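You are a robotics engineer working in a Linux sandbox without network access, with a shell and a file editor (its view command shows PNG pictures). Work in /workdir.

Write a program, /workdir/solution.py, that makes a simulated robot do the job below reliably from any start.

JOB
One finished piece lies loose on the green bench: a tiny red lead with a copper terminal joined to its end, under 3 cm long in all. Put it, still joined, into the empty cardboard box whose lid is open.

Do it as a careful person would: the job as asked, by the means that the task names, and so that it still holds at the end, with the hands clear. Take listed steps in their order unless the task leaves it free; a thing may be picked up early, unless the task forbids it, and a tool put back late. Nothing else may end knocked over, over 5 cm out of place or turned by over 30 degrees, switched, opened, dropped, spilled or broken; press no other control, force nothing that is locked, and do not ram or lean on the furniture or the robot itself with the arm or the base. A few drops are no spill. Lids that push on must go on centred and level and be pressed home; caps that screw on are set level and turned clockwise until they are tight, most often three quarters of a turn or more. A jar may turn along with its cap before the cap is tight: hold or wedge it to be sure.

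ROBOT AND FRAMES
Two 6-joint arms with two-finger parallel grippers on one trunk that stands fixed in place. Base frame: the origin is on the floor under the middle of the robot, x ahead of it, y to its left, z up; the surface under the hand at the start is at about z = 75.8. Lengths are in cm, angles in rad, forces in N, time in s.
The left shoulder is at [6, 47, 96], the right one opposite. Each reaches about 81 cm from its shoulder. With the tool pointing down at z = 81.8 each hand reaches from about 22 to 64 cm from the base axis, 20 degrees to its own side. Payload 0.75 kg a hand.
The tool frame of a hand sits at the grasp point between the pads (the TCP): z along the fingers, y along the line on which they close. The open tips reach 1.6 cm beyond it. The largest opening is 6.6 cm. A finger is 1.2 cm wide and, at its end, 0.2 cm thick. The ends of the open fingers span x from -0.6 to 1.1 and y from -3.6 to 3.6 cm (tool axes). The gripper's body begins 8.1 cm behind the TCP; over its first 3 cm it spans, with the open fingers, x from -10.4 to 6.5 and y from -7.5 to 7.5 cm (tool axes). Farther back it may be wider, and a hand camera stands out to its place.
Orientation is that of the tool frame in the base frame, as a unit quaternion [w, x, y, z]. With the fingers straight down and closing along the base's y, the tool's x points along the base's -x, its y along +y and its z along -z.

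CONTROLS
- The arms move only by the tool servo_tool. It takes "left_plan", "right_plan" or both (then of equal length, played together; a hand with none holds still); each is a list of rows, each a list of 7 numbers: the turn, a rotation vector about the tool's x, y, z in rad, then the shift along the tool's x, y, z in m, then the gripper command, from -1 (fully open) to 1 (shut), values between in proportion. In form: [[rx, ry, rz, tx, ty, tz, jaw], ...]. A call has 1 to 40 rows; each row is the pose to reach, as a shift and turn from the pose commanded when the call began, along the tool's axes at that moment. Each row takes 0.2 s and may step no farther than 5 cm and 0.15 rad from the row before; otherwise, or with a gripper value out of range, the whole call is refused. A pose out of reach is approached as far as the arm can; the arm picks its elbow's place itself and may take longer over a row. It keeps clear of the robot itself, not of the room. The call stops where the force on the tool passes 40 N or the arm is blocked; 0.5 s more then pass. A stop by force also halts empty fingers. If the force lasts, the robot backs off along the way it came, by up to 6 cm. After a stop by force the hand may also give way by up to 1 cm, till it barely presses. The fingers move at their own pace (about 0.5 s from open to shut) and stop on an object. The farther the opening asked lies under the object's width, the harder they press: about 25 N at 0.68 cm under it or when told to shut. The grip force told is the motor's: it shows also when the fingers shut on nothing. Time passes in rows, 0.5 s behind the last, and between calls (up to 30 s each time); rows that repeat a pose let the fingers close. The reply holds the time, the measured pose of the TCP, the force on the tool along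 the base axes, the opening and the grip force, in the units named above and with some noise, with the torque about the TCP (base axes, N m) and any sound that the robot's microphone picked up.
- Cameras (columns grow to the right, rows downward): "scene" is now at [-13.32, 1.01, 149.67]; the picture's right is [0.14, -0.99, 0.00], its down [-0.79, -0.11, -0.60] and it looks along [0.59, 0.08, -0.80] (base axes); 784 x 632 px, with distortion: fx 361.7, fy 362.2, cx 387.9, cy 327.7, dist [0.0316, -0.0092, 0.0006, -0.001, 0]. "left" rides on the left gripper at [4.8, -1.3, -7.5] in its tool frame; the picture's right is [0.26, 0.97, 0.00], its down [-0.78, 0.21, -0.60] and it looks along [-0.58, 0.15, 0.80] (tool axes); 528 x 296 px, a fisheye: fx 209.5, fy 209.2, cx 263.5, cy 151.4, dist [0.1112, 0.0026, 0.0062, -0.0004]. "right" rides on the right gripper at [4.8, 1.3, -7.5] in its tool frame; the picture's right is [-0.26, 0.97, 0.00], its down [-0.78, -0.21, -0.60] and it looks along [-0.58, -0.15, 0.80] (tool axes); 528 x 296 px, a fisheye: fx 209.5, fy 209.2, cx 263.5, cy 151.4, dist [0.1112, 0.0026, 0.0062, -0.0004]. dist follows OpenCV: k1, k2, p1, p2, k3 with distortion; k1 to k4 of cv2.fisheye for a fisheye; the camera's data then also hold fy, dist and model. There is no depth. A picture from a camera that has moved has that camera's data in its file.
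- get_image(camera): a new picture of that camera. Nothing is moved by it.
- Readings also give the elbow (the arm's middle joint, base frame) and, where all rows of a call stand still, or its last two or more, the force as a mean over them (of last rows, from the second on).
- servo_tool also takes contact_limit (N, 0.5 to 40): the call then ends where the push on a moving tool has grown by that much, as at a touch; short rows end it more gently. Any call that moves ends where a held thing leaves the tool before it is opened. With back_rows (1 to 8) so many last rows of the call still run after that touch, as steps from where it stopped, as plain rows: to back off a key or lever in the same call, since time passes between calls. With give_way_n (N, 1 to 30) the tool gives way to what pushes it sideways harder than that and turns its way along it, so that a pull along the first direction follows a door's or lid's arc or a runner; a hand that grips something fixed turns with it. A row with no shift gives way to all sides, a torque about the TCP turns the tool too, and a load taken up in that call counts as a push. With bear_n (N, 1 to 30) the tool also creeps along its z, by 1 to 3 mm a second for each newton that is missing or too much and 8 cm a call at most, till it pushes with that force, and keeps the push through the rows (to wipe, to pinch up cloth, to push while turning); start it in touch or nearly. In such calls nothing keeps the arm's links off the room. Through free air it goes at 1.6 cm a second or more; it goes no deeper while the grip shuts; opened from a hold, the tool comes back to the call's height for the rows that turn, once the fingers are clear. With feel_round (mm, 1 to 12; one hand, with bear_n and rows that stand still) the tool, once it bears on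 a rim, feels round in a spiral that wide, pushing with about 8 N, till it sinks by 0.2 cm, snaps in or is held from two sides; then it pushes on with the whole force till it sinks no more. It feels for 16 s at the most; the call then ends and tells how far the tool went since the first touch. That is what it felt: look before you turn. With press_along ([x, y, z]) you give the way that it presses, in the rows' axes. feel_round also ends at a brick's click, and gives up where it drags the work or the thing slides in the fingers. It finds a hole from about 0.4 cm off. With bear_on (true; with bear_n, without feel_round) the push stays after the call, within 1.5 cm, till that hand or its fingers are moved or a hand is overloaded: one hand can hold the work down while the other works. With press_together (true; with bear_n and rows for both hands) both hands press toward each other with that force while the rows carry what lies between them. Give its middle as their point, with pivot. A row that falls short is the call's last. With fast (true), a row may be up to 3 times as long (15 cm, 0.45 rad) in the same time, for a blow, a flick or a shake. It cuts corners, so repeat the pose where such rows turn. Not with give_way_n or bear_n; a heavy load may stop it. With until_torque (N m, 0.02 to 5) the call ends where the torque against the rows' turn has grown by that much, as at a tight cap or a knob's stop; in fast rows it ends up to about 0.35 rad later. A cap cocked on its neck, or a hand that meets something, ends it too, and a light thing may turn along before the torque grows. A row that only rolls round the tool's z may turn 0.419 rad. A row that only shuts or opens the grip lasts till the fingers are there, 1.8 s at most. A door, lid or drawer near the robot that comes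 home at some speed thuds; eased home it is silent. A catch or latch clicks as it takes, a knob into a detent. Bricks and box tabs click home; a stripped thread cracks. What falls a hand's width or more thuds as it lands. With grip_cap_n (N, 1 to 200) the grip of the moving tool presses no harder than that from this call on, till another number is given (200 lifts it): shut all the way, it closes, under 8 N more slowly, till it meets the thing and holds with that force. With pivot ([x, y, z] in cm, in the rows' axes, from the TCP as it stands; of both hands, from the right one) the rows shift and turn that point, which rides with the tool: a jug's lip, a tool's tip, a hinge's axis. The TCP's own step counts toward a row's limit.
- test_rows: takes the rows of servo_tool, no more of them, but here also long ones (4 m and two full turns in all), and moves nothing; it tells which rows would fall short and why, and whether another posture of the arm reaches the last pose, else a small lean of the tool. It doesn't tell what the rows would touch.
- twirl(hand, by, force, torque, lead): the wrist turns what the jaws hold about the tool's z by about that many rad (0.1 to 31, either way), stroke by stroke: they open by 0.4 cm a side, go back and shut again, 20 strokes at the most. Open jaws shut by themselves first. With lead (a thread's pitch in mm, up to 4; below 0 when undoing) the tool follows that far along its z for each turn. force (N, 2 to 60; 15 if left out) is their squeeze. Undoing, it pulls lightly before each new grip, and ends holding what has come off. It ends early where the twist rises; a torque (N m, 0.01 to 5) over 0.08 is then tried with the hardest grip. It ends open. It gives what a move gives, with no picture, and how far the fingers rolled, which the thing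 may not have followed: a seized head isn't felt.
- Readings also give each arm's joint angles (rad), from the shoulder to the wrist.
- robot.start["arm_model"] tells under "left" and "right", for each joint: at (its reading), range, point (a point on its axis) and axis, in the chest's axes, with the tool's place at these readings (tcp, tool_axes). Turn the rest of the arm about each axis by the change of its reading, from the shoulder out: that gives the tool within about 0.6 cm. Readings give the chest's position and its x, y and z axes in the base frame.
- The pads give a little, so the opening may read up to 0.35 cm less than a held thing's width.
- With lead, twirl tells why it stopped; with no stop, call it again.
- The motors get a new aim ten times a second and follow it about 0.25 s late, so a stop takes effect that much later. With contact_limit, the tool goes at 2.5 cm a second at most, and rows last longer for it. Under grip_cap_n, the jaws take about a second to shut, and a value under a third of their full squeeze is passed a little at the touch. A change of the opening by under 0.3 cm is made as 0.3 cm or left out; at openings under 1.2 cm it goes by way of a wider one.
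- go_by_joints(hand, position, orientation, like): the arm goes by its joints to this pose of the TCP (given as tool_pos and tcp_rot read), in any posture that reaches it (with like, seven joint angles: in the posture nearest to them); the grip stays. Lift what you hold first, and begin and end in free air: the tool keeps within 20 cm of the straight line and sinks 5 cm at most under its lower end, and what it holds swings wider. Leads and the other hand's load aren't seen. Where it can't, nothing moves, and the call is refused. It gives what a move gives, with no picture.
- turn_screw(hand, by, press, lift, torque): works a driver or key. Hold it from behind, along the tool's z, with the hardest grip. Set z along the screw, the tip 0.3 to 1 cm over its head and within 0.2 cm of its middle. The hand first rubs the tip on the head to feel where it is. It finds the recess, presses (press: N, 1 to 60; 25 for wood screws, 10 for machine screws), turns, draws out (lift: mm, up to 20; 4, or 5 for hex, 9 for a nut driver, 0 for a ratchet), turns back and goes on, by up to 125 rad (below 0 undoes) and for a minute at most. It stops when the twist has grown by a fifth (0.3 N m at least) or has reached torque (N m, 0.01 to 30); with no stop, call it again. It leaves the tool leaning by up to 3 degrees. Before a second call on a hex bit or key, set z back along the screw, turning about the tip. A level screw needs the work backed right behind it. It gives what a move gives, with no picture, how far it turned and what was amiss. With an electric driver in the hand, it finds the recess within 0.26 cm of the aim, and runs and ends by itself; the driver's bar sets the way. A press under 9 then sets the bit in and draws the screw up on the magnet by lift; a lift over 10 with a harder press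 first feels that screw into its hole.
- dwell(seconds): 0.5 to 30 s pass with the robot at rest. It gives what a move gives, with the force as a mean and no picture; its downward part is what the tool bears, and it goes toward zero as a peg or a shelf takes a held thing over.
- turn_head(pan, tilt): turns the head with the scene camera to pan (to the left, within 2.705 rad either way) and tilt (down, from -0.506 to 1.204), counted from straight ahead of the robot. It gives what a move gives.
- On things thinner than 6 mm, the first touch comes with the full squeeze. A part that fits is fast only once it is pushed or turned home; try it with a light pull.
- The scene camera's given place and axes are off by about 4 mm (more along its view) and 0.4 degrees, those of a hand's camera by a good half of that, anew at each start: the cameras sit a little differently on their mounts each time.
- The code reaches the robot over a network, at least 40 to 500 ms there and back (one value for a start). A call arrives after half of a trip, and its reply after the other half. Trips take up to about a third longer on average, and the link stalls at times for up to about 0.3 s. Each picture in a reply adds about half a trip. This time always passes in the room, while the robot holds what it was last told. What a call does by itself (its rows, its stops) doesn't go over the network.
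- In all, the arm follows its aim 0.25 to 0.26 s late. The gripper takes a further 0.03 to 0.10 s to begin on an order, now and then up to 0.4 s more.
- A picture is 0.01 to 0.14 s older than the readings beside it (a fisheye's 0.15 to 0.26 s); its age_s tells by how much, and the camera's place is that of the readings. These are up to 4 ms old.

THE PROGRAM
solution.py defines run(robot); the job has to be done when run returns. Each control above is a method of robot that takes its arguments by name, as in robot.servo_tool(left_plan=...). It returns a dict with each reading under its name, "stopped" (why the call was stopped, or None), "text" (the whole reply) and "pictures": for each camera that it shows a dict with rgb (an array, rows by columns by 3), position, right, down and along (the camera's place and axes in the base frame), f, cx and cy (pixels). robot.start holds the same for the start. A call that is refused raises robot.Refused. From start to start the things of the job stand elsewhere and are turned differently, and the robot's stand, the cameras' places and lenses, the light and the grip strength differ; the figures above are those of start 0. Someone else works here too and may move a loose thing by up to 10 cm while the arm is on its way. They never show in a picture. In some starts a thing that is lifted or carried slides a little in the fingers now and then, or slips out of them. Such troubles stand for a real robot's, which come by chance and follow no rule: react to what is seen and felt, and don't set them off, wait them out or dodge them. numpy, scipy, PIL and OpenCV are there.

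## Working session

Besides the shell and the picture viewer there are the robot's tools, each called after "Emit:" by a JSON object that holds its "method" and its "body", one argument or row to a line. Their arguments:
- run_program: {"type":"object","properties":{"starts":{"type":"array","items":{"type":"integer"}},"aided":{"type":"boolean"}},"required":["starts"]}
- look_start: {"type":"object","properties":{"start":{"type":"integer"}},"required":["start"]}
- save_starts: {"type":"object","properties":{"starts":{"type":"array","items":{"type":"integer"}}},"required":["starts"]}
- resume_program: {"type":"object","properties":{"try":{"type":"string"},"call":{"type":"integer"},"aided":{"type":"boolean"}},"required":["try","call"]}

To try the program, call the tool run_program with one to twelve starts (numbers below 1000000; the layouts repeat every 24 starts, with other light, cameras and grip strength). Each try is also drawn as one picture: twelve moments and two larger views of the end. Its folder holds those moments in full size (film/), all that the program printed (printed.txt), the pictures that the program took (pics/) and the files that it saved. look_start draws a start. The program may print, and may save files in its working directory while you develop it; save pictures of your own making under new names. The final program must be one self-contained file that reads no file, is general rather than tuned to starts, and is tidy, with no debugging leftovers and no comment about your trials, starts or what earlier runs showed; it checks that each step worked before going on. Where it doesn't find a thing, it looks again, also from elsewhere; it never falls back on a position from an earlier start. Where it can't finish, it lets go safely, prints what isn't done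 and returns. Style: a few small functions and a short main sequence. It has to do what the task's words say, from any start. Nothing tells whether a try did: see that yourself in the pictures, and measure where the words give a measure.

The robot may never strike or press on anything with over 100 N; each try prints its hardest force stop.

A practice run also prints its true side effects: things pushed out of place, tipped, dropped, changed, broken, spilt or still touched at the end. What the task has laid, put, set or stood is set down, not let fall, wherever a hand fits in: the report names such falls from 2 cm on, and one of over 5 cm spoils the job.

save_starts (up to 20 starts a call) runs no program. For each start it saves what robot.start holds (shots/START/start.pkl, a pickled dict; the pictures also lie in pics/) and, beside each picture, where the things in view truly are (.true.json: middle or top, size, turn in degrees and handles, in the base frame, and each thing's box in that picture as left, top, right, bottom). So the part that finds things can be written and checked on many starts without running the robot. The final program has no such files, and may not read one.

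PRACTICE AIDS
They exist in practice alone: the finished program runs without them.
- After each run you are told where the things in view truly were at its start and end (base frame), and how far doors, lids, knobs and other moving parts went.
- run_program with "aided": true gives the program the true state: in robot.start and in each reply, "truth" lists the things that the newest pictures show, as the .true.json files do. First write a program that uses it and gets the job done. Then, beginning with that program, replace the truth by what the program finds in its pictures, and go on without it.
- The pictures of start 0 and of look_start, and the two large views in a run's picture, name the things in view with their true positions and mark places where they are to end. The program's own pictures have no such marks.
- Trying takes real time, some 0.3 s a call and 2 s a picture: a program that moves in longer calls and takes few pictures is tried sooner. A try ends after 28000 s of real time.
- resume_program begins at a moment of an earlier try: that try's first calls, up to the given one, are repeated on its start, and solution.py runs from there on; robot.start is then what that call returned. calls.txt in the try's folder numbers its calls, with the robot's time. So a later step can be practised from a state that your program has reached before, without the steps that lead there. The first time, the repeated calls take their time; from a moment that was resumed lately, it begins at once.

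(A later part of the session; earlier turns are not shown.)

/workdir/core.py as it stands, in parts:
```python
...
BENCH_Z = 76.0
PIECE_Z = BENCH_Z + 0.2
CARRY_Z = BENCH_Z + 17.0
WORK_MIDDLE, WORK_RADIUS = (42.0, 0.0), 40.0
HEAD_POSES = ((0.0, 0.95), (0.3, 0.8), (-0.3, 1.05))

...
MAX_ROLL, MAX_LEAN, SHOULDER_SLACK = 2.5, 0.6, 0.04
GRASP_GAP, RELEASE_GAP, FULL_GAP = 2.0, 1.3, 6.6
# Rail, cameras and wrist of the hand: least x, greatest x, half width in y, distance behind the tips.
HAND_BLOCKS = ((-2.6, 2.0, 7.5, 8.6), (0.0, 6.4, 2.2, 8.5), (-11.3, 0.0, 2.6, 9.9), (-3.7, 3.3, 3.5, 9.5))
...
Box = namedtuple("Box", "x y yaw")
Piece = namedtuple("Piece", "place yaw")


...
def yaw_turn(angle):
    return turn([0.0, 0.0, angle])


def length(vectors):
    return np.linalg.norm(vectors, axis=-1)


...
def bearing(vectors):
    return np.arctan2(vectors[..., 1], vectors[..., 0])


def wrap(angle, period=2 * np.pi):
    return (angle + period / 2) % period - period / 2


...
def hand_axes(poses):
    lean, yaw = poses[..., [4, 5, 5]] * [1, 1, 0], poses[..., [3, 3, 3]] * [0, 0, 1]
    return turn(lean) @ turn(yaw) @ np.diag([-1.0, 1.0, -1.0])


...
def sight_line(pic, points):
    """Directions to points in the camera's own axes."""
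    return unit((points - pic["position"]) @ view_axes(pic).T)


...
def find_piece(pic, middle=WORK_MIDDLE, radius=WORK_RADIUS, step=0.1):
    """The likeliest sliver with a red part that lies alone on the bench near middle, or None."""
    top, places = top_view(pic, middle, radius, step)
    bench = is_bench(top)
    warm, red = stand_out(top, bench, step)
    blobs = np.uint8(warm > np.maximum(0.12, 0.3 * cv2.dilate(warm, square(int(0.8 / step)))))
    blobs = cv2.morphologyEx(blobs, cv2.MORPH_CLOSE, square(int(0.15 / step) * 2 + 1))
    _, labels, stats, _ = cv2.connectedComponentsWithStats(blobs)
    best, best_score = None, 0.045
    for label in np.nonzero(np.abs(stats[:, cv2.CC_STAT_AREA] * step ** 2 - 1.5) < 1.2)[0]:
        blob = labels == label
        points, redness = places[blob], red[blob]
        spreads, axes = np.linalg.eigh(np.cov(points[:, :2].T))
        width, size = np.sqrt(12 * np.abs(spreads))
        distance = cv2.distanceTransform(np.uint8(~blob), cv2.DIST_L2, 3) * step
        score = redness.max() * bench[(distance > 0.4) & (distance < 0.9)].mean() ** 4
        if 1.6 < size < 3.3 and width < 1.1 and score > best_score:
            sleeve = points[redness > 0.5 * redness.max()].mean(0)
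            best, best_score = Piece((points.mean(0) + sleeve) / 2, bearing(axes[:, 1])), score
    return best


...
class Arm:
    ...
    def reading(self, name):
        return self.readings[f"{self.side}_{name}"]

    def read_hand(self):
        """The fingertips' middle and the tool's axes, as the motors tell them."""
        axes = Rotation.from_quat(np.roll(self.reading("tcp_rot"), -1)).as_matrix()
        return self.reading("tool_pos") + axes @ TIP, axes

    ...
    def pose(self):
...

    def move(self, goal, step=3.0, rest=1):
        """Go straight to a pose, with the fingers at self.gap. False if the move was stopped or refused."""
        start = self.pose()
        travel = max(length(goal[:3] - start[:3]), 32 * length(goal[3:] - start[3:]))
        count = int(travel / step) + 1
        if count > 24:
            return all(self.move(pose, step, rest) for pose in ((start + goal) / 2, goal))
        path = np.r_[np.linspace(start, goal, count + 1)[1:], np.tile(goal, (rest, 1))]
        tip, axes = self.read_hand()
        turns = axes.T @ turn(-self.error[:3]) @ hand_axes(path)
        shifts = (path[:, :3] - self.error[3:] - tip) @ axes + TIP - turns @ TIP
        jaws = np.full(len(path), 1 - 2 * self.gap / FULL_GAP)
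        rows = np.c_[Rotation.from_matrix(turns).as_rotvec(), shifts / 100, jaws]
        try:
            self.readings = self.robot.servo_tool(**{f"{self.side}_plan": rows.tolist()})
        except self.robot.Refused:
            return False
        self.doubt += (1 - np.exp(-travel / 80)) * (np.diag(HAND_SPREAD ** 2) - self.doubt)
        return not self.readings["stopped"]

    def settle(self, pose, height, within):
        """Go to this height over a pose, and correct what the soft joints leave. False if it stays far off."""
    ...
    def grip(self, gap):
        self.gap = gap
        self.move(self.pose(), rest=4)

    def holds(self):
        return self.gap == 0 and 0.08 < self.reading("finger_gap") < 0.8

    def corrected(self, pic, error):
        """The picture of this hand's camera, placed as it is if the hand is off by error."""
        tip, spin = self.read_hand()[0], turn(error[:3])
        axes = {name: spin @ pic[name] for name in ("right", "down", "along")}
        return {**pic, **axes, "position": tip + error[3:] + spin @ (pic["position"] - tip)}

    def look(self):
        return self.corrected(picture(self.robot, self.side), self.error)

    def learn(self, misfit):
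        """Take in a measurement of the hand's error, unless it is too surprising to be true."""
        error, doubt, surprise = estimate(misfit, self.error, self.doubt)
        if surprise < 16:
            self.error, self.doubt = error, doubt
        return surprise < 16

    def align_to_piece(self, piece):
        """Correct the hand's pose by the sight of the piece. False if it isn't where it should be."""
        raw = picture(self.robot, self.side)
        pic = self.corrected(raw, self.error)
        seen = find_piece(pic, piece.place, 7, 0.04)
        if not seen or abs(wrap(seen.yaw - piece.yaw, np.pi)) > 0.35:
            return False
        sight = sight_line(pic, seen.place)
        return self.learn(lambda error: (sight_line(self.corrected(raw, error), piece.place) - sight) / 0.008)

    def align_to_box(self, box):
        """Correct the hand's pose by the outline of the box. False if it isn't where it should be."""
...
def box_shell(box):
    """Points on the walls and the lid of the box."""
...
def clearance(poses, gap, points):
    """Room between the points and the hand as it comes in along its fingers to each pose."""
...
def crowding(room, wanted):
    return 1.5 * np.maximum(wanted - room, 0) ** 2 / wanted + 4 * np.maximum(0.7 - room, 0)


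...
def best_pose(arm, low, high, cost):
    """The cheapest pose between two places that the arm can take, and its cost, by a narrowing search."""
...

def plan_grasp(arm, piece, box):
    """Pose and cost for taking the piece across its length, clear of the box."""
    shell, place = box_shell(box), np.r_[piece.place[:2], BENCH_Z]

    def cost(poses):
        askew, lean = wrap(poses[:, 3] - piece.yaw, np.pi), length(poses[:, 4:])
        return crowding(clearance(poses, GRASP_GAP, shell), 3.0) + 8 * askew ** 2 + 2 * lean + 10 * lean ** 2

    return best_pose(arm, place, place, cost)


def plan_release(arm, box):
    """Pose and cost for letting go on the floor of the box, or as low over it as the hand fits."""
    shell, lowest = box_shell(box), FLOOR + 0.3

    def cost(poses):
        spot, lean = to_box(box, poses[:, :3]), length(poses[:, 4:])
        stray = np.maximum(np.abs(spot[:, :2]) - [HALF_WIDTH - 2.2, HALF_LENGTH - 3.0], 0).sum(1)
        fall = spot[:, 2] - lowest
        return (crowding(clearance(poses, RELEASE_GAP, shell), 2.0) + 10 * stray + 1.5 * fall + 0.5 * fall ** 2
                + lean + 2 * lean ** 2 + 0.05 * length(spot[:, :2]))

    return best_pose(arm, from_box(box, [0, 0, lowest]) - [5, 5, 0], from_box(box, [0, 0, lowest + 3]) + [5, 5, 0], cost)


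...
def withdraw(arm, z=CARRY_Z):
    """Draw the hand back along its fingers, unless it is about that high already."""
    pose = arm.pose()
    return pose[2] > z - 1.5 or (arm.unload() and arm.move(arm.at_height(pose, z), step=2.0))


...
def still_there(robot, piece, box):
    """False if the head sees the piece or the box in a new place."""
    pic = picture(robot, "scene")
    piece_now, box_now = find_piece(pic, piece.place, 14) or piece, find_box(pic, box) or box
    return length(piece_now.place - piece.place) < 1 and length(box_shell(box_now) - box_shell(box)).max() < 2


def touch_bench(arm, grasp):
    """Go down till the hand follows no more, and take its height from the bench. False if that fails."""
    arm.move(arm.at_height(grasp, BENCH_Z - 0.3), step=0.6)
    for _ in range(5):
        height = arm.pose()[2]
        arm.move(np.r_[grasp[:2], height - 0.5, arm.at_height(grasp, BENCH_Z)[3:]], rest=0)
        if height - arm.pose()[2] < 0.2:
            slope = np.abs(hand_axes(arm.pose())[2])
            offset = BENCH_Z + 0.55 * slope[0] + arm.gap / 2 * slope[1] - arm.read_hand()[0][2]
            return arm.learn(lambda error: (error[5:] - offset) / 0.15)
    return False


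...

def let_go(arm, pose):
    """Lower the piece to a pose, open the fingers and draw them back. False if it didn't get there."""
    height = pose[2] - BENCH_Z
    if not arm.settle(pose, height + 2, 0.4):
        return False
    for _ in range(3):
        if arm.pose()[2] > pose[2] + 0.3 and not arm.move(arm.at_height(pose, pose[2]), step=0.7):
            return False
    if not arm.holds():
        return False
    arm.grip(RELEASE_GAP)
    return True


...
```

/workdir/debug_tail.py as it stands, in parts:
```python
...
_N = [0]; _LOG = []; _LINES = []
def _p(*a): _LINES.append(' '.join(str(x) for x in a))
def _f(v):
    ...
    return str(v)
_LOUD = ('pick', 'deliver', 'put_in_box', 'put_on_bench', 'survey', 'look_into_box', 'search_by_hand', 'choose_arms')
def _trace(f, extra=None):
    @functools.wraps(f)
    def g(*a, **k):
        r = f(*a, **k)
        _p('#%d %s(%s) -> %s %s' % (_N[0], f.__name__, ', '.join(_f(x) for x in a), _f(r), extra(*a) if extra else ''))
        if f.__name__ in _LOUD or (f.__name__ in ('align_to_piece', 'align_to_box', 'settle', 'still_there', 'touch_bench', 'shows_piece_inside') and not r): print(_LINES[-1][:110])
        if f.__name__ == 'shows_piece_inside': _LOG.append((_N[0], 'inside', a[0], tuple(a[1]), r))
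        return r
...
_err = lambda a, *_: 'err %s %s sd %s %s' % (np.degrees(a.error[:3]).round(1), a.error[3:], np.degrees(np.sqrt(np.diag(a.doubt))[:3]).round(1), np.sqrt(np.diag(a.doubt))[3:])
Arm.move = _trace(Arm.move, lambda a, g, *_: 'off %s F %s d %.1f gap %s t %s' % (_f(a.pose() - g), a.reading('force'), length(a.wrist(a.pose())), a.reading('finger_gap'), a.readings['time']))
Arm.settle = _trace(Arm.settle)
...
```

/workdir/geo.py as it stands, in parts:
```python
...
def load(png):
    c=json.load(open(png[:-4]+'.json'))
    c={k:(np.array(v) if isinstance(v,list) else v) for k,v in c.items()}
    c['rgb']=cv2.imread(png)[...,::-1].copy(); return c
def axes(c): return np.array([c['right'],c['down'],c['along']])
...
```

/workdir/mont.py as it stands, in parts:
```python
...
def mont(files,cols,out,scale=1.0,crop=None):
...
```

```bash
cd /workdir && for s in 3 11 20; do echo == $s; cut -c1-175 runs/007_start$s/trace.txt | grep -v "settle(\|find_piece\|find_box\|plan_\|still_there" | awk '/close_in|touch_bench|SOUND|STOP/{f=1} {a[NR]=$0; if($0 ~ /touch_bench|SOUND|STOP/){for(i=NR-3;i<=NR+6;i++)k[i]=1}} END{for(i=1;i<=NR;i++) if(k[i]) print a[i]}'; done
```

```text
== 3
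#14 align_to_piece(left, Piece(33.12,-4.55,yaw 179)) -> True err [ 1.6  1.8 -0.1] [0.32 1.37 0.08] sd [1.7 1.7 2.8] [0.25 0.1  0.38]
#15 move(left, [33.17 -4.58 75.7   3.8  -5.9  -9.3 ]) -> True off [ 0.01 -0.24  0.74 -0.1  -0.4  -0.2 ] F [-10.3, 24.6, 10.6] d 55.1 gap 2.08 t 19.8
#16 move(left, [33.12 -4.55 75.94  3.8  -5.9  -9.3 ]) -> True off [ 0.06 -0.3   0.5  -0.1  -0.5  -0.4 ] F [-3.4, 7.4, 15.4] d 55.1 gap 2.08 t 20.8
#16 touch_bench(left, [33.12 -4.55 76.    3.8  -5.9  -9.3 ]) -> True err [ 1.5  1.9 -0.1] [ 0.43  1.37 -0.12] sd [1.7 1.7 2.8] [0.2  0.17 0.14]
#17 align_to_piece(left, Piece(33.12,-4.55,yaw 179)) -> True err [ 1.5  2.  -0.3] [ 0.47  1.41 -0.11] sd [1.7 1.7 2.8] [0.12 0.07 0.14]
#17 close_in(left, Piece(33.12,-4.55,yaw 179), [33.12 -4.55 76.    3.8  -5.9  -9.3 ]) -> True 
      SOUND ['heard: pop']
#18 move(left, [33.34 -4.8  76.25  3.6  -6.6  -9.5 ]) -> True off [ 0.07  0.04 -0.11 -0.    0.1  -0.1 ] F [-5.6, 15.2, 12.5] d 55.1 gap 0.24 t 23.1
#19 move(left, [ 33.72  -5.44  78.49   3.6   -8.6  -10.5 ]) -> True off [-0.26  0.57 -2.35  0.1   1.8   0.8 ] F [4.8, -10.2, -1.8] d 55.1 gap 0.24 t 24.0
#20 move(left, [30.55 -2.83 93.    3.6  -6.5  -9.6 ]) -> True off [ 0.03  0.32 -1.28 -0.1   1.    0.3 ] F [1.1, -0.4, -7.6] d 54.9 gap 0.2 t 26.7
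#20 pick(left, Piece(33.12,-4.55,yaw 179), Box(42.39,6.80,188.3)) -> True 
      truth [('terminal', [31.4, -5.1, 76.1], ''), ('box', [42.0, 6.4, 79.2], -171.0), ('lead', [30.2, -3.0, 91.8], '')]
#22 move(left, [42.37  7.04 93.    8.5   0.1  -0.1 ]) -> True off [-0.1  -0.44  2.02 -0.4  -2.1  -0.7 ] F [-16.2, 19.7, -5.5] d 57.2 gap 0.2 t 29.5
== 11
#14 align_to_piece(right, Piece(32.72,-15.34,yaw 178)) -> True err [-3.  -0.3 -0. ] [-0.07 -1.23  0.  ] sd [1.6 1.7 2.8] [0.2  0.1  0.38]
#15 move(right, [ 32.73 -15.34  75.7   -1.3   -0.    -0.  ]) -> True off [-0.16 -0.2   0.39 -0.1  -0.3   0.3 ] F [-11.0, -11.7, 17.6] d 41.6 gap 2.0 t 18.4
#16 move(right, [ 32.72 -15.34  75.59  -1.3   -0.    -0.  ]) -> True off [-0.12 -0.09  0.49 -0.4  -0.1   0.2 ] F [-16.7, -17.7, 29.4] d 41.6 gap 2.17 t 19.3
#16 touch_bench(right, [ 32.72 -15.34  76.    -1.3   -0.    -0.  ]) -> True err [-3.  -0.3 -0. ] [-0.04 -1.23 -0.06] sd [1.7 1.7 2.8] [0.17 0.16 0.14]
#17 align_to_piece(right, Piece(32.72,-15.34,yaw 178)) -> True err [-3.  -0.4 -0. ] [-0.07 -1.24 -0.06] sd [1.6 1.6 2.8] [0.1  0.07 0.14]
#17 close_in(right, Piece(32.72,-15.34,yaw 178), [ 32.72 -15.34  76.    -1.3   -0.    -0.  ]) -> True 
      STOP stopped in row 1 (right hand): the force on the tool passed its limit at 62 N (the readings are from after the stop); the commanded pose is now the measured one
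#18 move(right, [ 32.61 -15.44  76.01  -1.8   -0.1    0.2 ]) -> False off [ 0.28  0.04  0.03  0.2  -0.   -0.3 ] F [6.8, 7.3, 0.0] d 41.7 gap 1.4 t 20.4
#18 pick(right, Piece(32.72,-15.34,yaw 178), Box(34.43,13.17,271.2)) -> False 
#19 move(right, [ 33.38 -14.82  77.72  -1.5    1.6   -1.7 ]) -> True off [-0.31 -0.38 -0.9  -0.3  -1.1   0.9 ] F [9.9, 11.1, -7.2] d 41.7 gap 1.43 t 21.2
#20 move(right, [ 32.83 -15.37  93.    -1.5   -0.1   -0.2 ]) -> True off [-0.27 -0.31 -0.42 -0.2  -0.1   0.5 ] F [0.4, -0.4, -9.0] d 45.3 gap 1.43 t 23.9
#21 move(right, [ 23.   -40.89 106.     0.     0.     0.  ]) -> True off [ 0.21 -0.09  0.46  0.1   1.3  -1.1 ] F [6.3, 3.8, 3.7] d 36.7 gap 1.43 t 26.1
      truth [('terminal', [32.2, -15.1, 76.3], ''), ('box', [34.4, 13.2, 79.2], -88.0), ('lead', [33.3, -15.0, 76.2], '')]
#33 align_to_piece(right, Piece(32.87,-15.39,yaw 179)) -> True err [-2.8 -0.2 -0.1] [-0.1  -1.23 -0.06] sd [1.6 1.6 2.8] [0.17 0.1  0.33]
#34 move(right, [ 32.87 -15.39  75.7   -1.3   -0.     0.  ]) -> True off [ 0.16 -0.02  0.33  0.1  -0.   -0.2 ] F [2.1, 3.2, 16.1] d 41.8 gap 2.1 t 39.9
#35 move(right, [ 32.87 -15.39  75.53  -1.3   -0.     0.  ]) -> True off [ 0.17  0.01  0.5  -0.    0.3  -0.3 ] F [2.2, 3.3, 21.6] d 41.7 gap 2.15 t 40.8
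#35 touch_bench(right, [ 32.87 -15.39  76.    -1.3   -0.     0.  ]) -> True err [-2.8 -0.2 -0.1] [-0.1  -1.23 -0.08] sd [1.6 1.7 2.8] [0.18 0.17 0.14]
#36 align_to_piece(right, Piece(32.87,-15.39,yaw 179)) -> True err [-2.8 -0.3 -0.1] [-0.12 -1.23 -0.08] sd [1.6 1.6 2.8] [0.1  0.07 0.14]
#36 close_in(right, Piece(32.87,-15.39,yaw 179), [ 32.87 -15.39  76.    -1.3   -0.     0.  ]) -> True 
#37 move(right, [ 33.03 -15.39  76.01  -1.3    0.3   -0.4 ]) -> True off [ 0.18 -0.21 -0.01 -0.2   0.1  -0.2 ] F [-4.1, -7.9, 17.3] d 41.6 gap 0.23 t 42.9
#38 move(right, [ 33.71 -15.01  77.68  -1.6    2.2   -2.1 ]) -> True off [-0.61 -0.33 -1.63 -0.1  -1.5   1.5 ] F [1.0, 0.2, 0.4] d 41.7 gap 0.2 t 43.9
#39 move(right, [ 33.03 -15.72  93.    -1.6    0.4   -0.6 ]) -> True off [-0.54 -0.21 -1.18  0.3  -0.4   0.8 ] F [-1.4, 0.3, -8.9] d 44.7 gap 0.2 t 46.5
#39 pick(right, Piece(32.87,-15.39,yaw 179), Box(34.44,13.02,271.5)) -> True 
      truth [('terminal', [31.7, -15.6, 92.0], ''), ('box', [34.4, 13.2, 79.2], -88.0), ('lead', [32.9, -15.5, 91.9], '')]
      SOUND ['heard: pop, thud']
#41 move(right, [ 28.86   8.85  93.    -1.1   21.9  -12.  ]) -> True off [ 0.43 -0.22  1.74  0.1   0.4  -1.2 ] F [-7.1, -21.7, -2.1] d 54.4 gap 0.2 t 50.0
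      truth [('terminal', [34.6, -17.4, 76.1], ''), ('box', [34.4, 13.2, 79.2], -88.0), ('lead', [29.8, 9.1, 94.4], '')]
#42 align_to_box(right, Box(34.43,13.16,271.2)) -> True err [-2.3 -0.5  1. ] [ 0.44 -1.1  -0.5 ] sd [0.9 0.8 0.6] [0.27 0.3  0.18]
#43 move(right, [ 29.72  10.56  88.5   -1.2   21.8  -12.7 ]) -> True off [ 0.1   0.17  0.2  -0.1   0.4  -0.1 ] F [-8.4, -22.9, -0.4] d 54.8 gap 0.2 t 51.9
      truth [('terminal', [34.6, -17.4, 76.1], ''), ('box', [34.4, 13.2, 79.2], -88.0), ('lead', [29.8, 11.1, 88.8], '')]
#44 align_to_box(right, Box(34.43,13.16,271.2)) -> True err [-3.  -0.8  0.6] [ 0.44 -0.91 -0.65] sd [0.9 0.9 0.3] [0.19 0.11 0.12]
== 20
#14 align_to_piece(left, Piece(44.54,-1.32,yaw 138)) -> True err [ 1.2 -5.2  0.2] [ 0.58 -0.35  0.07] sd [1.9 1.6 2.7] [0.37 0.14 0.35]
#15 move(left, [ 44.68  -1.31  75.7  -50.1    2.6  -25.  ]) -> True off [-0.04 -0.58  0.55 -0.9  -0.8  -0.3 ] F [-17.5, 25.0, 10.4] d 57.5 gap 1.96 t 19.9
#16 move(left, [ 44.54  -1.32  75.75 -50.1    2.6  -25.  ]) -> True off [ 0.13 -0.57  0.5  -0.2  -0.9  -0.4 ] F [-9.6, 10.8, 10.0] d 57.5 gap 1.96 t 20.8
#16 touch_bench(left, [ 44.54  -1.32  76.   -50.1    2.6  -25.  ]) -> True err [ 1.1 -5.3  0.2] [ 0.39 -0.3   0.27] sd [1.9 1.7 2.7] [0.25 0.18 0.14]
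#17 align_to_piece(left, Piece(44.54,-1.32,yaw 138)) -> True err [ 1.  -5.3  0.1] [ 0.4  -0.25  0.27] sd [1.9 1.6 2.7] [0.18 0.09 0.14]
#17 close_in(left, Piece(44.54,-1.32,yaw 138), [ 44.54  -1.32  76.   -50.1    2.6  -25.  ]) -> True 
#18 move(left, [ 44.49  -1.79  76.45 -50.5    1.5  -25.5 ]) -> True off [ 0.09  0.17 -0.42  0.1   0.3  -0.  ] F [8.0, -18.3, 9.7] d 57.5 gap 0.0 t 22.9
#18 pick(left, Piece(44.54,-1.32,yaw 138), Box(54.78,3.69,324.4)) -> False 
#19 move(left, [ 44.98  -2.26  78.51 -50.4   -0.2  -26.7 ]) -> True off [ 0.13  1.08 -2.18  0.4   1.8   0.8 ] F [15.9, -24.5, -2.3] d 57.3 gap 1.28 t 24.3
#20 move(left, [ 36.5   -2.18  93.   -50.4    1.7  -25.5 ]) -> True off [-0.23  0.25 -1.17 -0.4   1.2   0.4 ] F [2.7, -4.8, -6.2] d 56.6 gap 1.3 t 27.2
#34 align_to_piece(left, Piece(45.25,-1.05,yaw 141)) -> True err [ 1.2 -6.3 -0. ] [ 0.47 -0.3   0.27] sd [1.9 1.6 2.7] [0.36 0.13 0.32]
#35 move(left, [ 45.4   -1.03  75.7  -47.     3.1  -26.2 ]) -> True off [-0.28 -0.39  0.73 -0.4  -0.5  -0.2 ] F [-17.4, 24.7, 10.0] d 57.8 gap 1.96 t 46.4
#36 move(left, [ 45.25  -1.05  75.93 -47.     3.1  -26.2 ]) -> True off [-0.08 -0.41  0.49 -0.6  -0.6  -0.4 ] F [-16.9, 17.7, 13.3] d 57.8 gap 1.96 t 47.5
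#36 touch_bench(left, [ 45.25  -1.05  76.   -47.     3.1  -26.2 ]) -> True err [ 1.2 -6.3 -0. ] [ 0.41 -0.28  0.34] sd [1.9 1.7 2.7] [0.25 0.18 0.14]
#37 align_to_piece(left, Piece(45.25,-1.05,yaw 141)) -> True err [ 1.3 -6.1 -0.1] [ 0.49 -0.31  0.34] sd [1.9 1.6 2.7] [0.19 0.08 0.14]
#37 close_in(left, Piece(45.25,-1.05,yaw 141), [ 45.25  -1.05  76.   -47.     3.1  -26.2 ]) -> True 
#38 move(left, [ 45.19  -1.47  76.5  -47.7    2.5  -26.4 ]) -> True off [ 0.18 -0.05 -0.43  0.2  -0.1  -0.2 ] F [7.4, -16.3, 11.4] d 57.9 gap 0.0 t 49.6
#38 pick(left, Piece(45.25,-1.05,yaw 141), Box(54.69,3.69,324.2)) -> False 
#39 move(left, [ 45.77  -2.15  78.57 -47.5    0.5  -27.9 ]) -> True off [ 0.09  1.08 -2.21  0.3   2.3   1.1 ] F [13.9, -23.0, 0.5] d 57.8 gap 1.26 t 50.9
#40 move(left, [ 36.87  -2.3   93.   -47.5    2.4  -26.6 ]) -> True off [ 0.05  0.29 -1.22 -0.1   1.    0.6 ] F [0.2, 1.1, -7.7] d 56.8 gap 1.3 t 53.8
```

```bash
cd /workdir && python - <<'EOF'
import pickle,numpy as np,cv2,mont
ims=[]
for s in (3,11,2,4):
    L=pickle.load(open(f'runs/007_start{s}/log.pkl','rb'))
    H=[l for l in L if l[1] in('left','right')]
    if s==3:
        for t in H[3][3]:
            if 'joined' in t['name']: print(t)
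    idx={3:(3,4,5,7),11:(8,9,10,12),2:(3,4,5,7),4:(3,4,5,7)}[s]
    for i in idx:
        im=cv2.resize(H[i][2]['rgb'][75:155,225:305,::-1],None,fx=5,fy=5,interpolation=cv2.INTER_CUBIC)
        cv2.putText(im,f'{s} #{H[i][0]}',(3,16),0,0.6,(0,255,255),1); ims.append(im)
mont.mont(ims,4,'v/a.png',0.9)
EOF
```

```text
{'name': 'joined copper terminal', 'centre': [32.0, -5.0, 76.3], 'size': [0.5, 0.3, 1.1], 'yaw': 0.0, 'tilt': 87, 'foot_top_z': [76.0, 76.5]}
{'name': 'joined red lead', 'centre': [33.1, -4.9, 76.2], 'size': [0.3, 0.5, 1.8], 'yaw': 0.0, 'tilt': 87, 'foot_top_z': [76.0, 76.4]}
```

View /workdir/v/a.png

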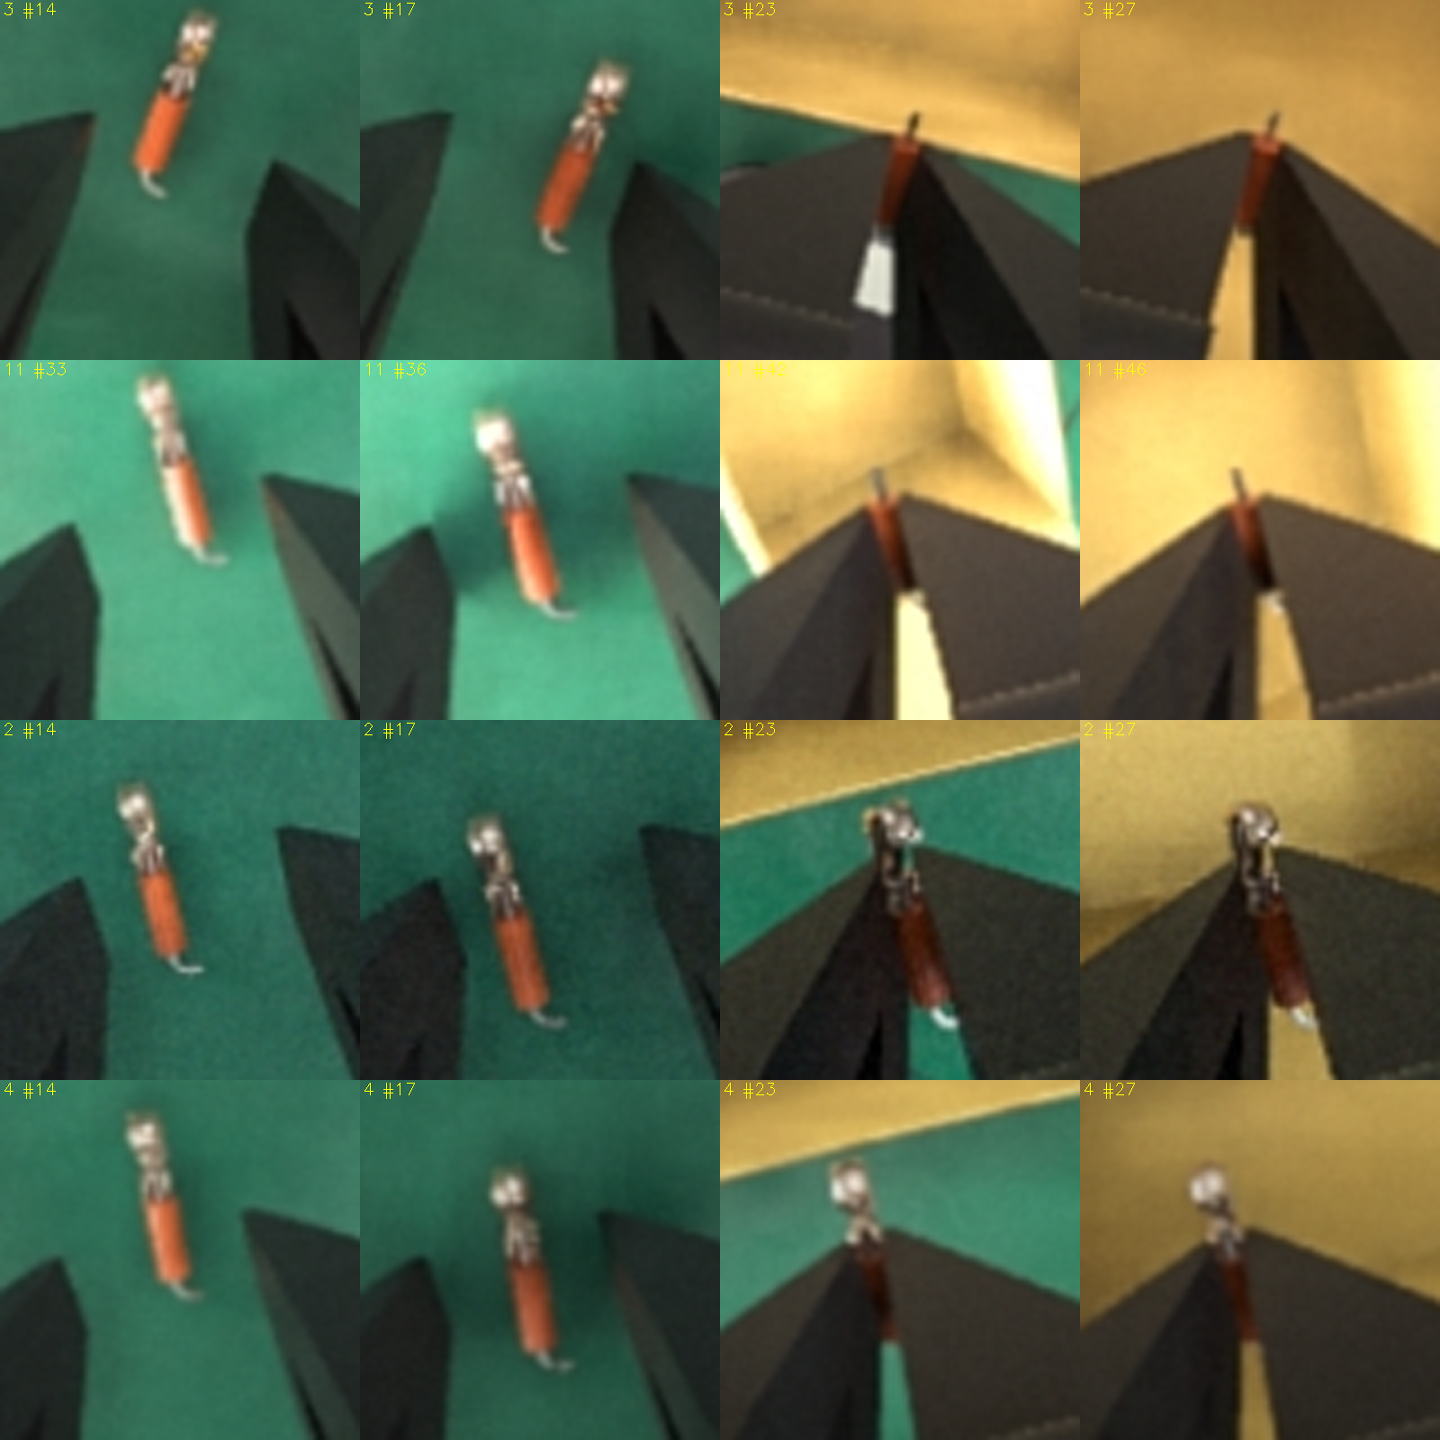

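```bash
cd /workdir && cp core.py core_v2.py && python - <<'EOF'
s=open('core.py').read()
def rep(a,b):
    global s
    assert s.count(a)==1,(s.count(a),a)
    s=s.replace(a,b)
rep("GRASP_GAP, RELEASE_GAP, FULL_GAP = 2.0, 1.3, 6.6\n","GRASP_GAP, NARROW_GAP, RELEASE_GAP, FULL_GAP = 2.0, 0.9, 1.3, 6.6\nTOUCH_N, GRIP_N = 2.0, 8.0\n")
rep('Piece = namedtuple("Piece", "place yaw")\n','Piece = namedtuple("Piece", "place yaw")  # the middle of the red lead, and the way from there to the terminal\n')
rep("CARRY_Z = BENCH_Z + 17.0\n","CARRY_Z = BENCH_Z + 17.0\nLEAD_TO_TERMINAL = 1.2\n")
rep('''            sleeve = points[redness > 0.5 * redness.max()].mean(0)
            best, best_score = Piece((points.mean(0) + sleeve) / 2, bearing(axes[:, 1])), score
''','''            lead, axis = points[redness > 0.5 * redness.max()].mean(0), axes[:, 1]
            best, best_score = Piece(lead, bearing(axis * (axis @ (points.mean(0) - lead)[:2]))), score
''')
rep("def move(self, goal, step=3.0, rest=1):","def move(self, goal, step=3.0, rest=1, **forces):")
rep('''rows.tolist()})''','''rows.tolist()}, **forces)''')
rep('''        self.move(self.pose(), rest=4)
''','''        self.move(self.pose(), rest=6, grip_cap_n=GRIP_N)
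''')
rep('''        """Correct the hand's pose by the sight of the piece. False if it isn't where it should be."""''',
    '''        """Correct the hand's pose by the sight of the piece. The piece as seen, or None if it isn't there."""''')
rep('''np.pi)) > 0.35:
            return False
        sight = sight_line(pic, seen.place)
        return self.learn(lambda error: (sight_line(self.corrected(raw, error), piece.place) - sight) / 0.008)
''','''np.pi)) > 0.35:
            return None
        sight = sight_line(pic, seen.place)
        fits = self.learn(lambda error: (sight_line(self.corrected(raw, error), piece.place) - sight) / 0.008)
        return Piece(piece.place, seen.yaw) if fits else None
''')
a=s.index("def plan_grasp("); b=s.index("def plan_release(")
s=s[:a]+'''def terminal(piece):
    return np.r_[piece.place[:2], BENCH_Z] + LEAD_TO_TERMINAL * yaw_turn(piece.yaw)[:, 0]


def plan_grasp(arm, piece, box):
    """Pose and cost for taking the piece by its terminal, which puts no load on the joint."""
    shell = box_shell(box)

    def cost(poses):
        askew, lean = wrap(poses[:, 3] - piece.yaw, np.pi), length(poses[:, 4:])
        uneven = hand_axes(poses)[:, 2, 1]  # one fingertip lower than the other
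        return (crowding(clearance(poses, GRASP_GAP, shell), 3.0) + 10 * askew ** 2
                + 2 * lean + 8 * lean ** 2 + 30 * uneven ** 2)

    return best_pose(arm, terminal(piece), terminal(piece), cost)


'''+s[b:]
a=s.index("def touch_bench("); b=s.index("def let_go(")
s=s[:a]+'''def touch_bench(arm):
    """Rest the fingertips lightly on the bench and take the hand's height from that. False if that fails."""
    if not arm.move(arm.pose(), rest=10, bear_n=TOUCH_N):
        return False
    slope = np.abs(hand_axes(arm.pose())[2])
    offset = BENCH_Z + 0.55 * slope[0] + arm.gap / 2 * slope[1] - arm.read_hand()[0][2]
    return arm.learn(lambda error: (error[5:] - offset) / 0.15)


def close_in(arm, piece, grasp):
    """From above the piece, rest the fingertips on the bench at either side of its terminal."""
    for _ in range(3):
        if not (arm.settle(grasp, 3.5, 0.5) and arm.align_to_piece(piece) and arm.settle(grasp, 1.2, 0.3)
                and touch_bench(arm)):
            return False
        seen = arm.align_to_piece(piece)
        if not seen:
            return False
        along, across, _ = np.abs((arm.pose()[:3] - terminal(seen)) @ yaw_turn(seen.yaw))
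        if along < 0.45 and across < 0.55:
            return True
        withdraw(arm, BENCH_Z + 6)
    return False


def pick(arm, piece, box):
    """Come down on the piece by sight, grip it and lift it. False if that didn't work."""
    arm.gap = GRASP_GAP
    for height in (CARRY_Z - BENCH_Z, 11.0, 7.5):
        grasp, _ = plan_grasp(arm, piece, box)
        piece = arm.settle(grasp, height, 1.0) and still_there(arm.robot, piece, box) and arm.align_to_piece(piece)
        if not piece:
            return False
    if not close_in(arm, piece, grasp):
        return False
    arm.gap = NARROW_GAP
    touch_bench(arm)
    arm.look()
    arm.grip(0)
    arm.look()
    return arm.holds() and withdraw(arm) and arm.holds()


'''+s[b:]
open('core.py','w').write(s)
d=open('debug_tail.py').read()
d=d.replace("def g(*a, **k):\n        r = f(*a, **k)\n        _p('#%d %s(%s) -> %s %s' % (_N[0], f.__name__, ', '.join(_f(x) for x in a), _f(r),","def g(*a, **k):\n        r = f(*a, **k)\n        _p('#%d %s(%s) -> %s %s' % (_N[0], f.__name__ + ''.join('_' + x for x in k if x.endswith('_n')), ', '.join(_f(x) for x in a), _f(r),")
d=d.replace("gap %s t %s' % (","gap %s/%s t %s' % (").replace("a.reading('finger_gap'), a.readings['time']","a.reading('finger_gap'), a.reading('grasp_force'), a.readings['time']")
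d=d.replace("_LOUD = ('pick', 'deliver', 'put_in_box', 'put_on_bench', 'survey', 'look_into_box', 'search_by_hand', 'choose_arms')","_LOUD = ('pick', 'deliver', 'put_in_box', 'put_on_bench', 'survey', 'look_into_box', 'search_by_hand', 'choose_arms')\n_QUIET = ('pick', 'deliver', 'put_in_box', 'choose_arms')")
d=d.replace("if f.__name__ in _LOUD or (","if (f.__name__ in _LOUD and not (r and f.__name__ in _QUIET)) or (")
open('debug_tail.py','w').write(d)
EOF
cat core.py debug_tail.py > solution.py && python -c "import solution"; grep -n "_QUIET" debug_tail.py | head -3
```

```text
19:_QUIET = ('pick', 'deliver', 'put_in_box', 'choose_arms')
25:        if (f.__name__ in _LOUD and not (r and f.__name__ in _QUIET)) or (f.__name__ in ('align_to_piece', 'align_to_box', 'settle', 'still_there', 'touch_bench', 'shows_piece_inside') and not r): print(_LINES[-1][:110])
```

Emit:
{"method": "run_program", "body": {
  "starts": [3,11,20],
  "aided": true
}}

```text
start 3: the program ran to its end; ended at 62 s after 43 calls; force stops 0; side effects: none; picture: runs/008_start3/film.png
truly, at the start (base frame, cm): joined copper terminal middle [32.0, -5.0, 76.3], turned 0.0 degrees; packing box middle [42.0, 6.4, 79.2], turned -171.0 degrees; packing box lid middle [44.2, -7.7, 86.4], turned to 150.0 degrees (shut 0.0, open 150.0); joined red lead middle [33.1, -4.9, 76.2], turned 0.0 degrees; parts scoop middle [61.0, -15.0, 77.6], turned 0.0 degrees; power bank middle [30.5, 37.0, 77.1], turned -98.0 degrees; parts scale tare button middle [53.4, 5.5, 77.9], slid to -0.0 (shut 0.0, open 0.2); earphone cord middle [41.1, 36.2, 76.1]; earphone jack middle [51.6, 30.0, 76.3], turned -90.0 degrees; used blue glove middle [41.7, 47.0, 81.3]; parts scale middle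 [62.0, 11.0, 76.9], turned -90.0 degrees; teal scrap pail middle [41.4, 47.4, 81.3], turned -90.0 degrees; earphone middle [34.3, 46.2, 76.7], turned -85.0 degrees
truly, at the end (base frame, cm): joined copper terminal middle [41.8, 6.3, 76.6], turned 88.0 degrees; packing box middle [42.0, 6.4, 79.2], turned -171.0 degrees; power bank middle [30.5, 37.0, 77.1], turned -98.0 degrees; used blue glove middle [41.7, 47.0, 81.3]; teal scrap pail middle [41.4, 47.4, 81.3], turned -90.0 degrees; earphone middle [34.3, 46.2, 76.7], turned -85.0 degrees; tea bottle cap middle [48.3, 60.7, 93.3], turned -162.0 degrees; earphone cord middle [41.1, 36.2, 76.1]; phone middle [35.6, 59.8, 76.4], turned -102.0 degrees; tea bottle middle [48.3, 60.7, 85.0], turned -162.0 degrees; earphone jack middle [51.6, 30.0, 76.3], turned -90.0 degrees; packing box lid middle [44.2, -7.7, 86.4], turned to 150.0 degrees (shut 0.0, open 150.0)
truly, parts that move: packing box lid turns from 0 (shut) to 150 (open) degrees: 150 at the start, 150 to 150 on the way, 150 at the end; parts scale tare button slides from 0 (shut) to 2 (open) mm: -0 at the start, -0 to -0 on the way, -0 at the end
#4 survey(, None) -> [Box(42.38,6.82,188.4), Piece(33.39,-4.54,yaw -180)] 
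      SOUND ['heard: pop']
      SOUND ['heard: snap']
The piece lies in the box.

start 11: the program ran to its end; ended at 55 s after 41 calls; force stops 0; side effects: none; picture: runs/008_start11/film.png
truly, at the start (base frame, cm): joined copper terminal middle [32.0, -15.0, 76.3], turned 0.0 degrees; packing box middle [34.4, 13.2, 79.2], turned -88.0 degrees; packing box lid middle [48.7, 13.6, 86.4], turned to 150.0 degrees (shut 0.0, open 150.0); power bank middle [30.5, 27.0, 77.1], turned -98.0 degrees; earphone cord middle [41.1, 26.2, 76.1]; joined red lead middle [33.1, -14.9, 76.2], turned 0.0 degrees; used blue glove middle [41.7, 37.0, 81.3]; teal scrap pail middle [41.4, 37.4, 81.3], turned -90.0 degrees; earphone middle [34.3, 36.2, 76.7], turned -85.0 degrees; parts scale tare button middle [53.4, -4.5, 77.9], slid to -0.0 (shut 0.0, open 0.2); parts scale middle [62.0, 1.0, 76.9], turned -90.0 degrees; tea bottle cap middle [48.3, 50.7, 93.3], turned -162.0 degrees; tea bottle middle [48.3, 50.7, 85.0], turned -162.0 degrees
truly, at the end (base frame, cm): joined copper terminal middle [32.2, 15.3, 76.7], turned 5.0 degrees; packing box middle [34.4, 13.2, 79.2], turned -88.0 degrees; tea bottle cap middle [48.3, 50.7, 93.3], turned -162.0 degrees; used blue glove middle [41.7, 37.0, 81.3]; teal scrap pail middle [41.4, 37.4, 81.3], turned -90.0 degrees; earphone middle [34.3, 36.2, 76.7], turned -85.0 degrees; phone middle [35.6, 49.8, 76.4], turned -102.0 degrees; power bank middle [30.5, 27.0, 77.1], turned -98.0 degrees; tea bottle middle [48.3, 50.7, 85.0], turned -162.0 degrees; earphone cord middle [41.1, 26.2, 76.1]; joined red lead middle [32.2, 16.4, 76.5], turned 4.0 degrees; nipper handle middle [32.9, 68.3, 76.5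], turned to -0.0 degrees (shut 0.0, open 13.0); packing box lid middle [48.7, 13.6, 86.4], turned to 150.0 degrees (shut 0.0, open 150.0); blue wire nippers middle [33.4, 72.0, 76.5], turned -90.0 degrees
truly, parts that move: packing box lid turns from 0 (shut) to 150 (open) degrees: 150 at the start, 150 to 150 on the way, 150 at the end; parts scale tare button slides from 0 (shut) to 2 (open) mm: -0 at the start, -0 to -0 on the way, -0 at the end; nipper handle turns from 0 (shut) to 13 (open) degrees: -0 at the start, -0 to -0 on the way, -0 at the end
#4 survey(, None) -> [Box(34.43,13.17,271.2), Piece(32.88,-15.33,yaw 178)] 
The piece lies in the box.

start 20: the program ran to its end; ended at 73 s after 56 calls; force stops 0; side effects: none; picture: runs/008_start20/film.png
truly, at the start (base frame, cm): packing box middle [54.2, 3.3, 79.2], turned -36.0 degrees; packing box lid middle [62.5, 14.8, 86.4], turned to 150.0 degrees (shut 0.0, open 150.0); parts scoop middle [57.3, -29.0, 77.6], turned -45.0 degrees; parts scale tare button middle [66.4, -9.1, 77.9], slid to -0.0 (shut 0.0, open 0.2)
truly, at the end (base frame, cm): joined copper terminal middle [61.9, 2.5, 76.6], turned 67.0 degrees; packing box middle [59.9, 3.1, 79.2], turned -22.0 degrees
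truly, parts that move: packing box lid turns from 0 (shut) to 150 (open) degrees: 150 at the start, 150 to 150 on the way, 150 at the end; parts scale tare button slides from 0 (shut) to 2 (open) mm: -0 at the start, -0 to -0 on the way, -0 at the end
#4 survey(, None) -> [Box(54.76,3.68,324.3), Piece(44.75,-1.54,yaw 138)] 
#12 still_there(, Piece(44.75,-1.54,yaw 144), Box(54.76,3.68,324.3)) -> False 
#12 pick(left, Piece(44.75,-1.54,yaw 138), Box(54.76,3.68,324.3)) -> False 
#17 survey(, Box(54.76,3.68,324.3)) -> [Box(59.77,3.71,336.9), Piece(44.73,-1.55,yaw 138)] 
      SOUND ['heard: pop']
      SOUND ['heard: snap']
The piece lies in the box.
```

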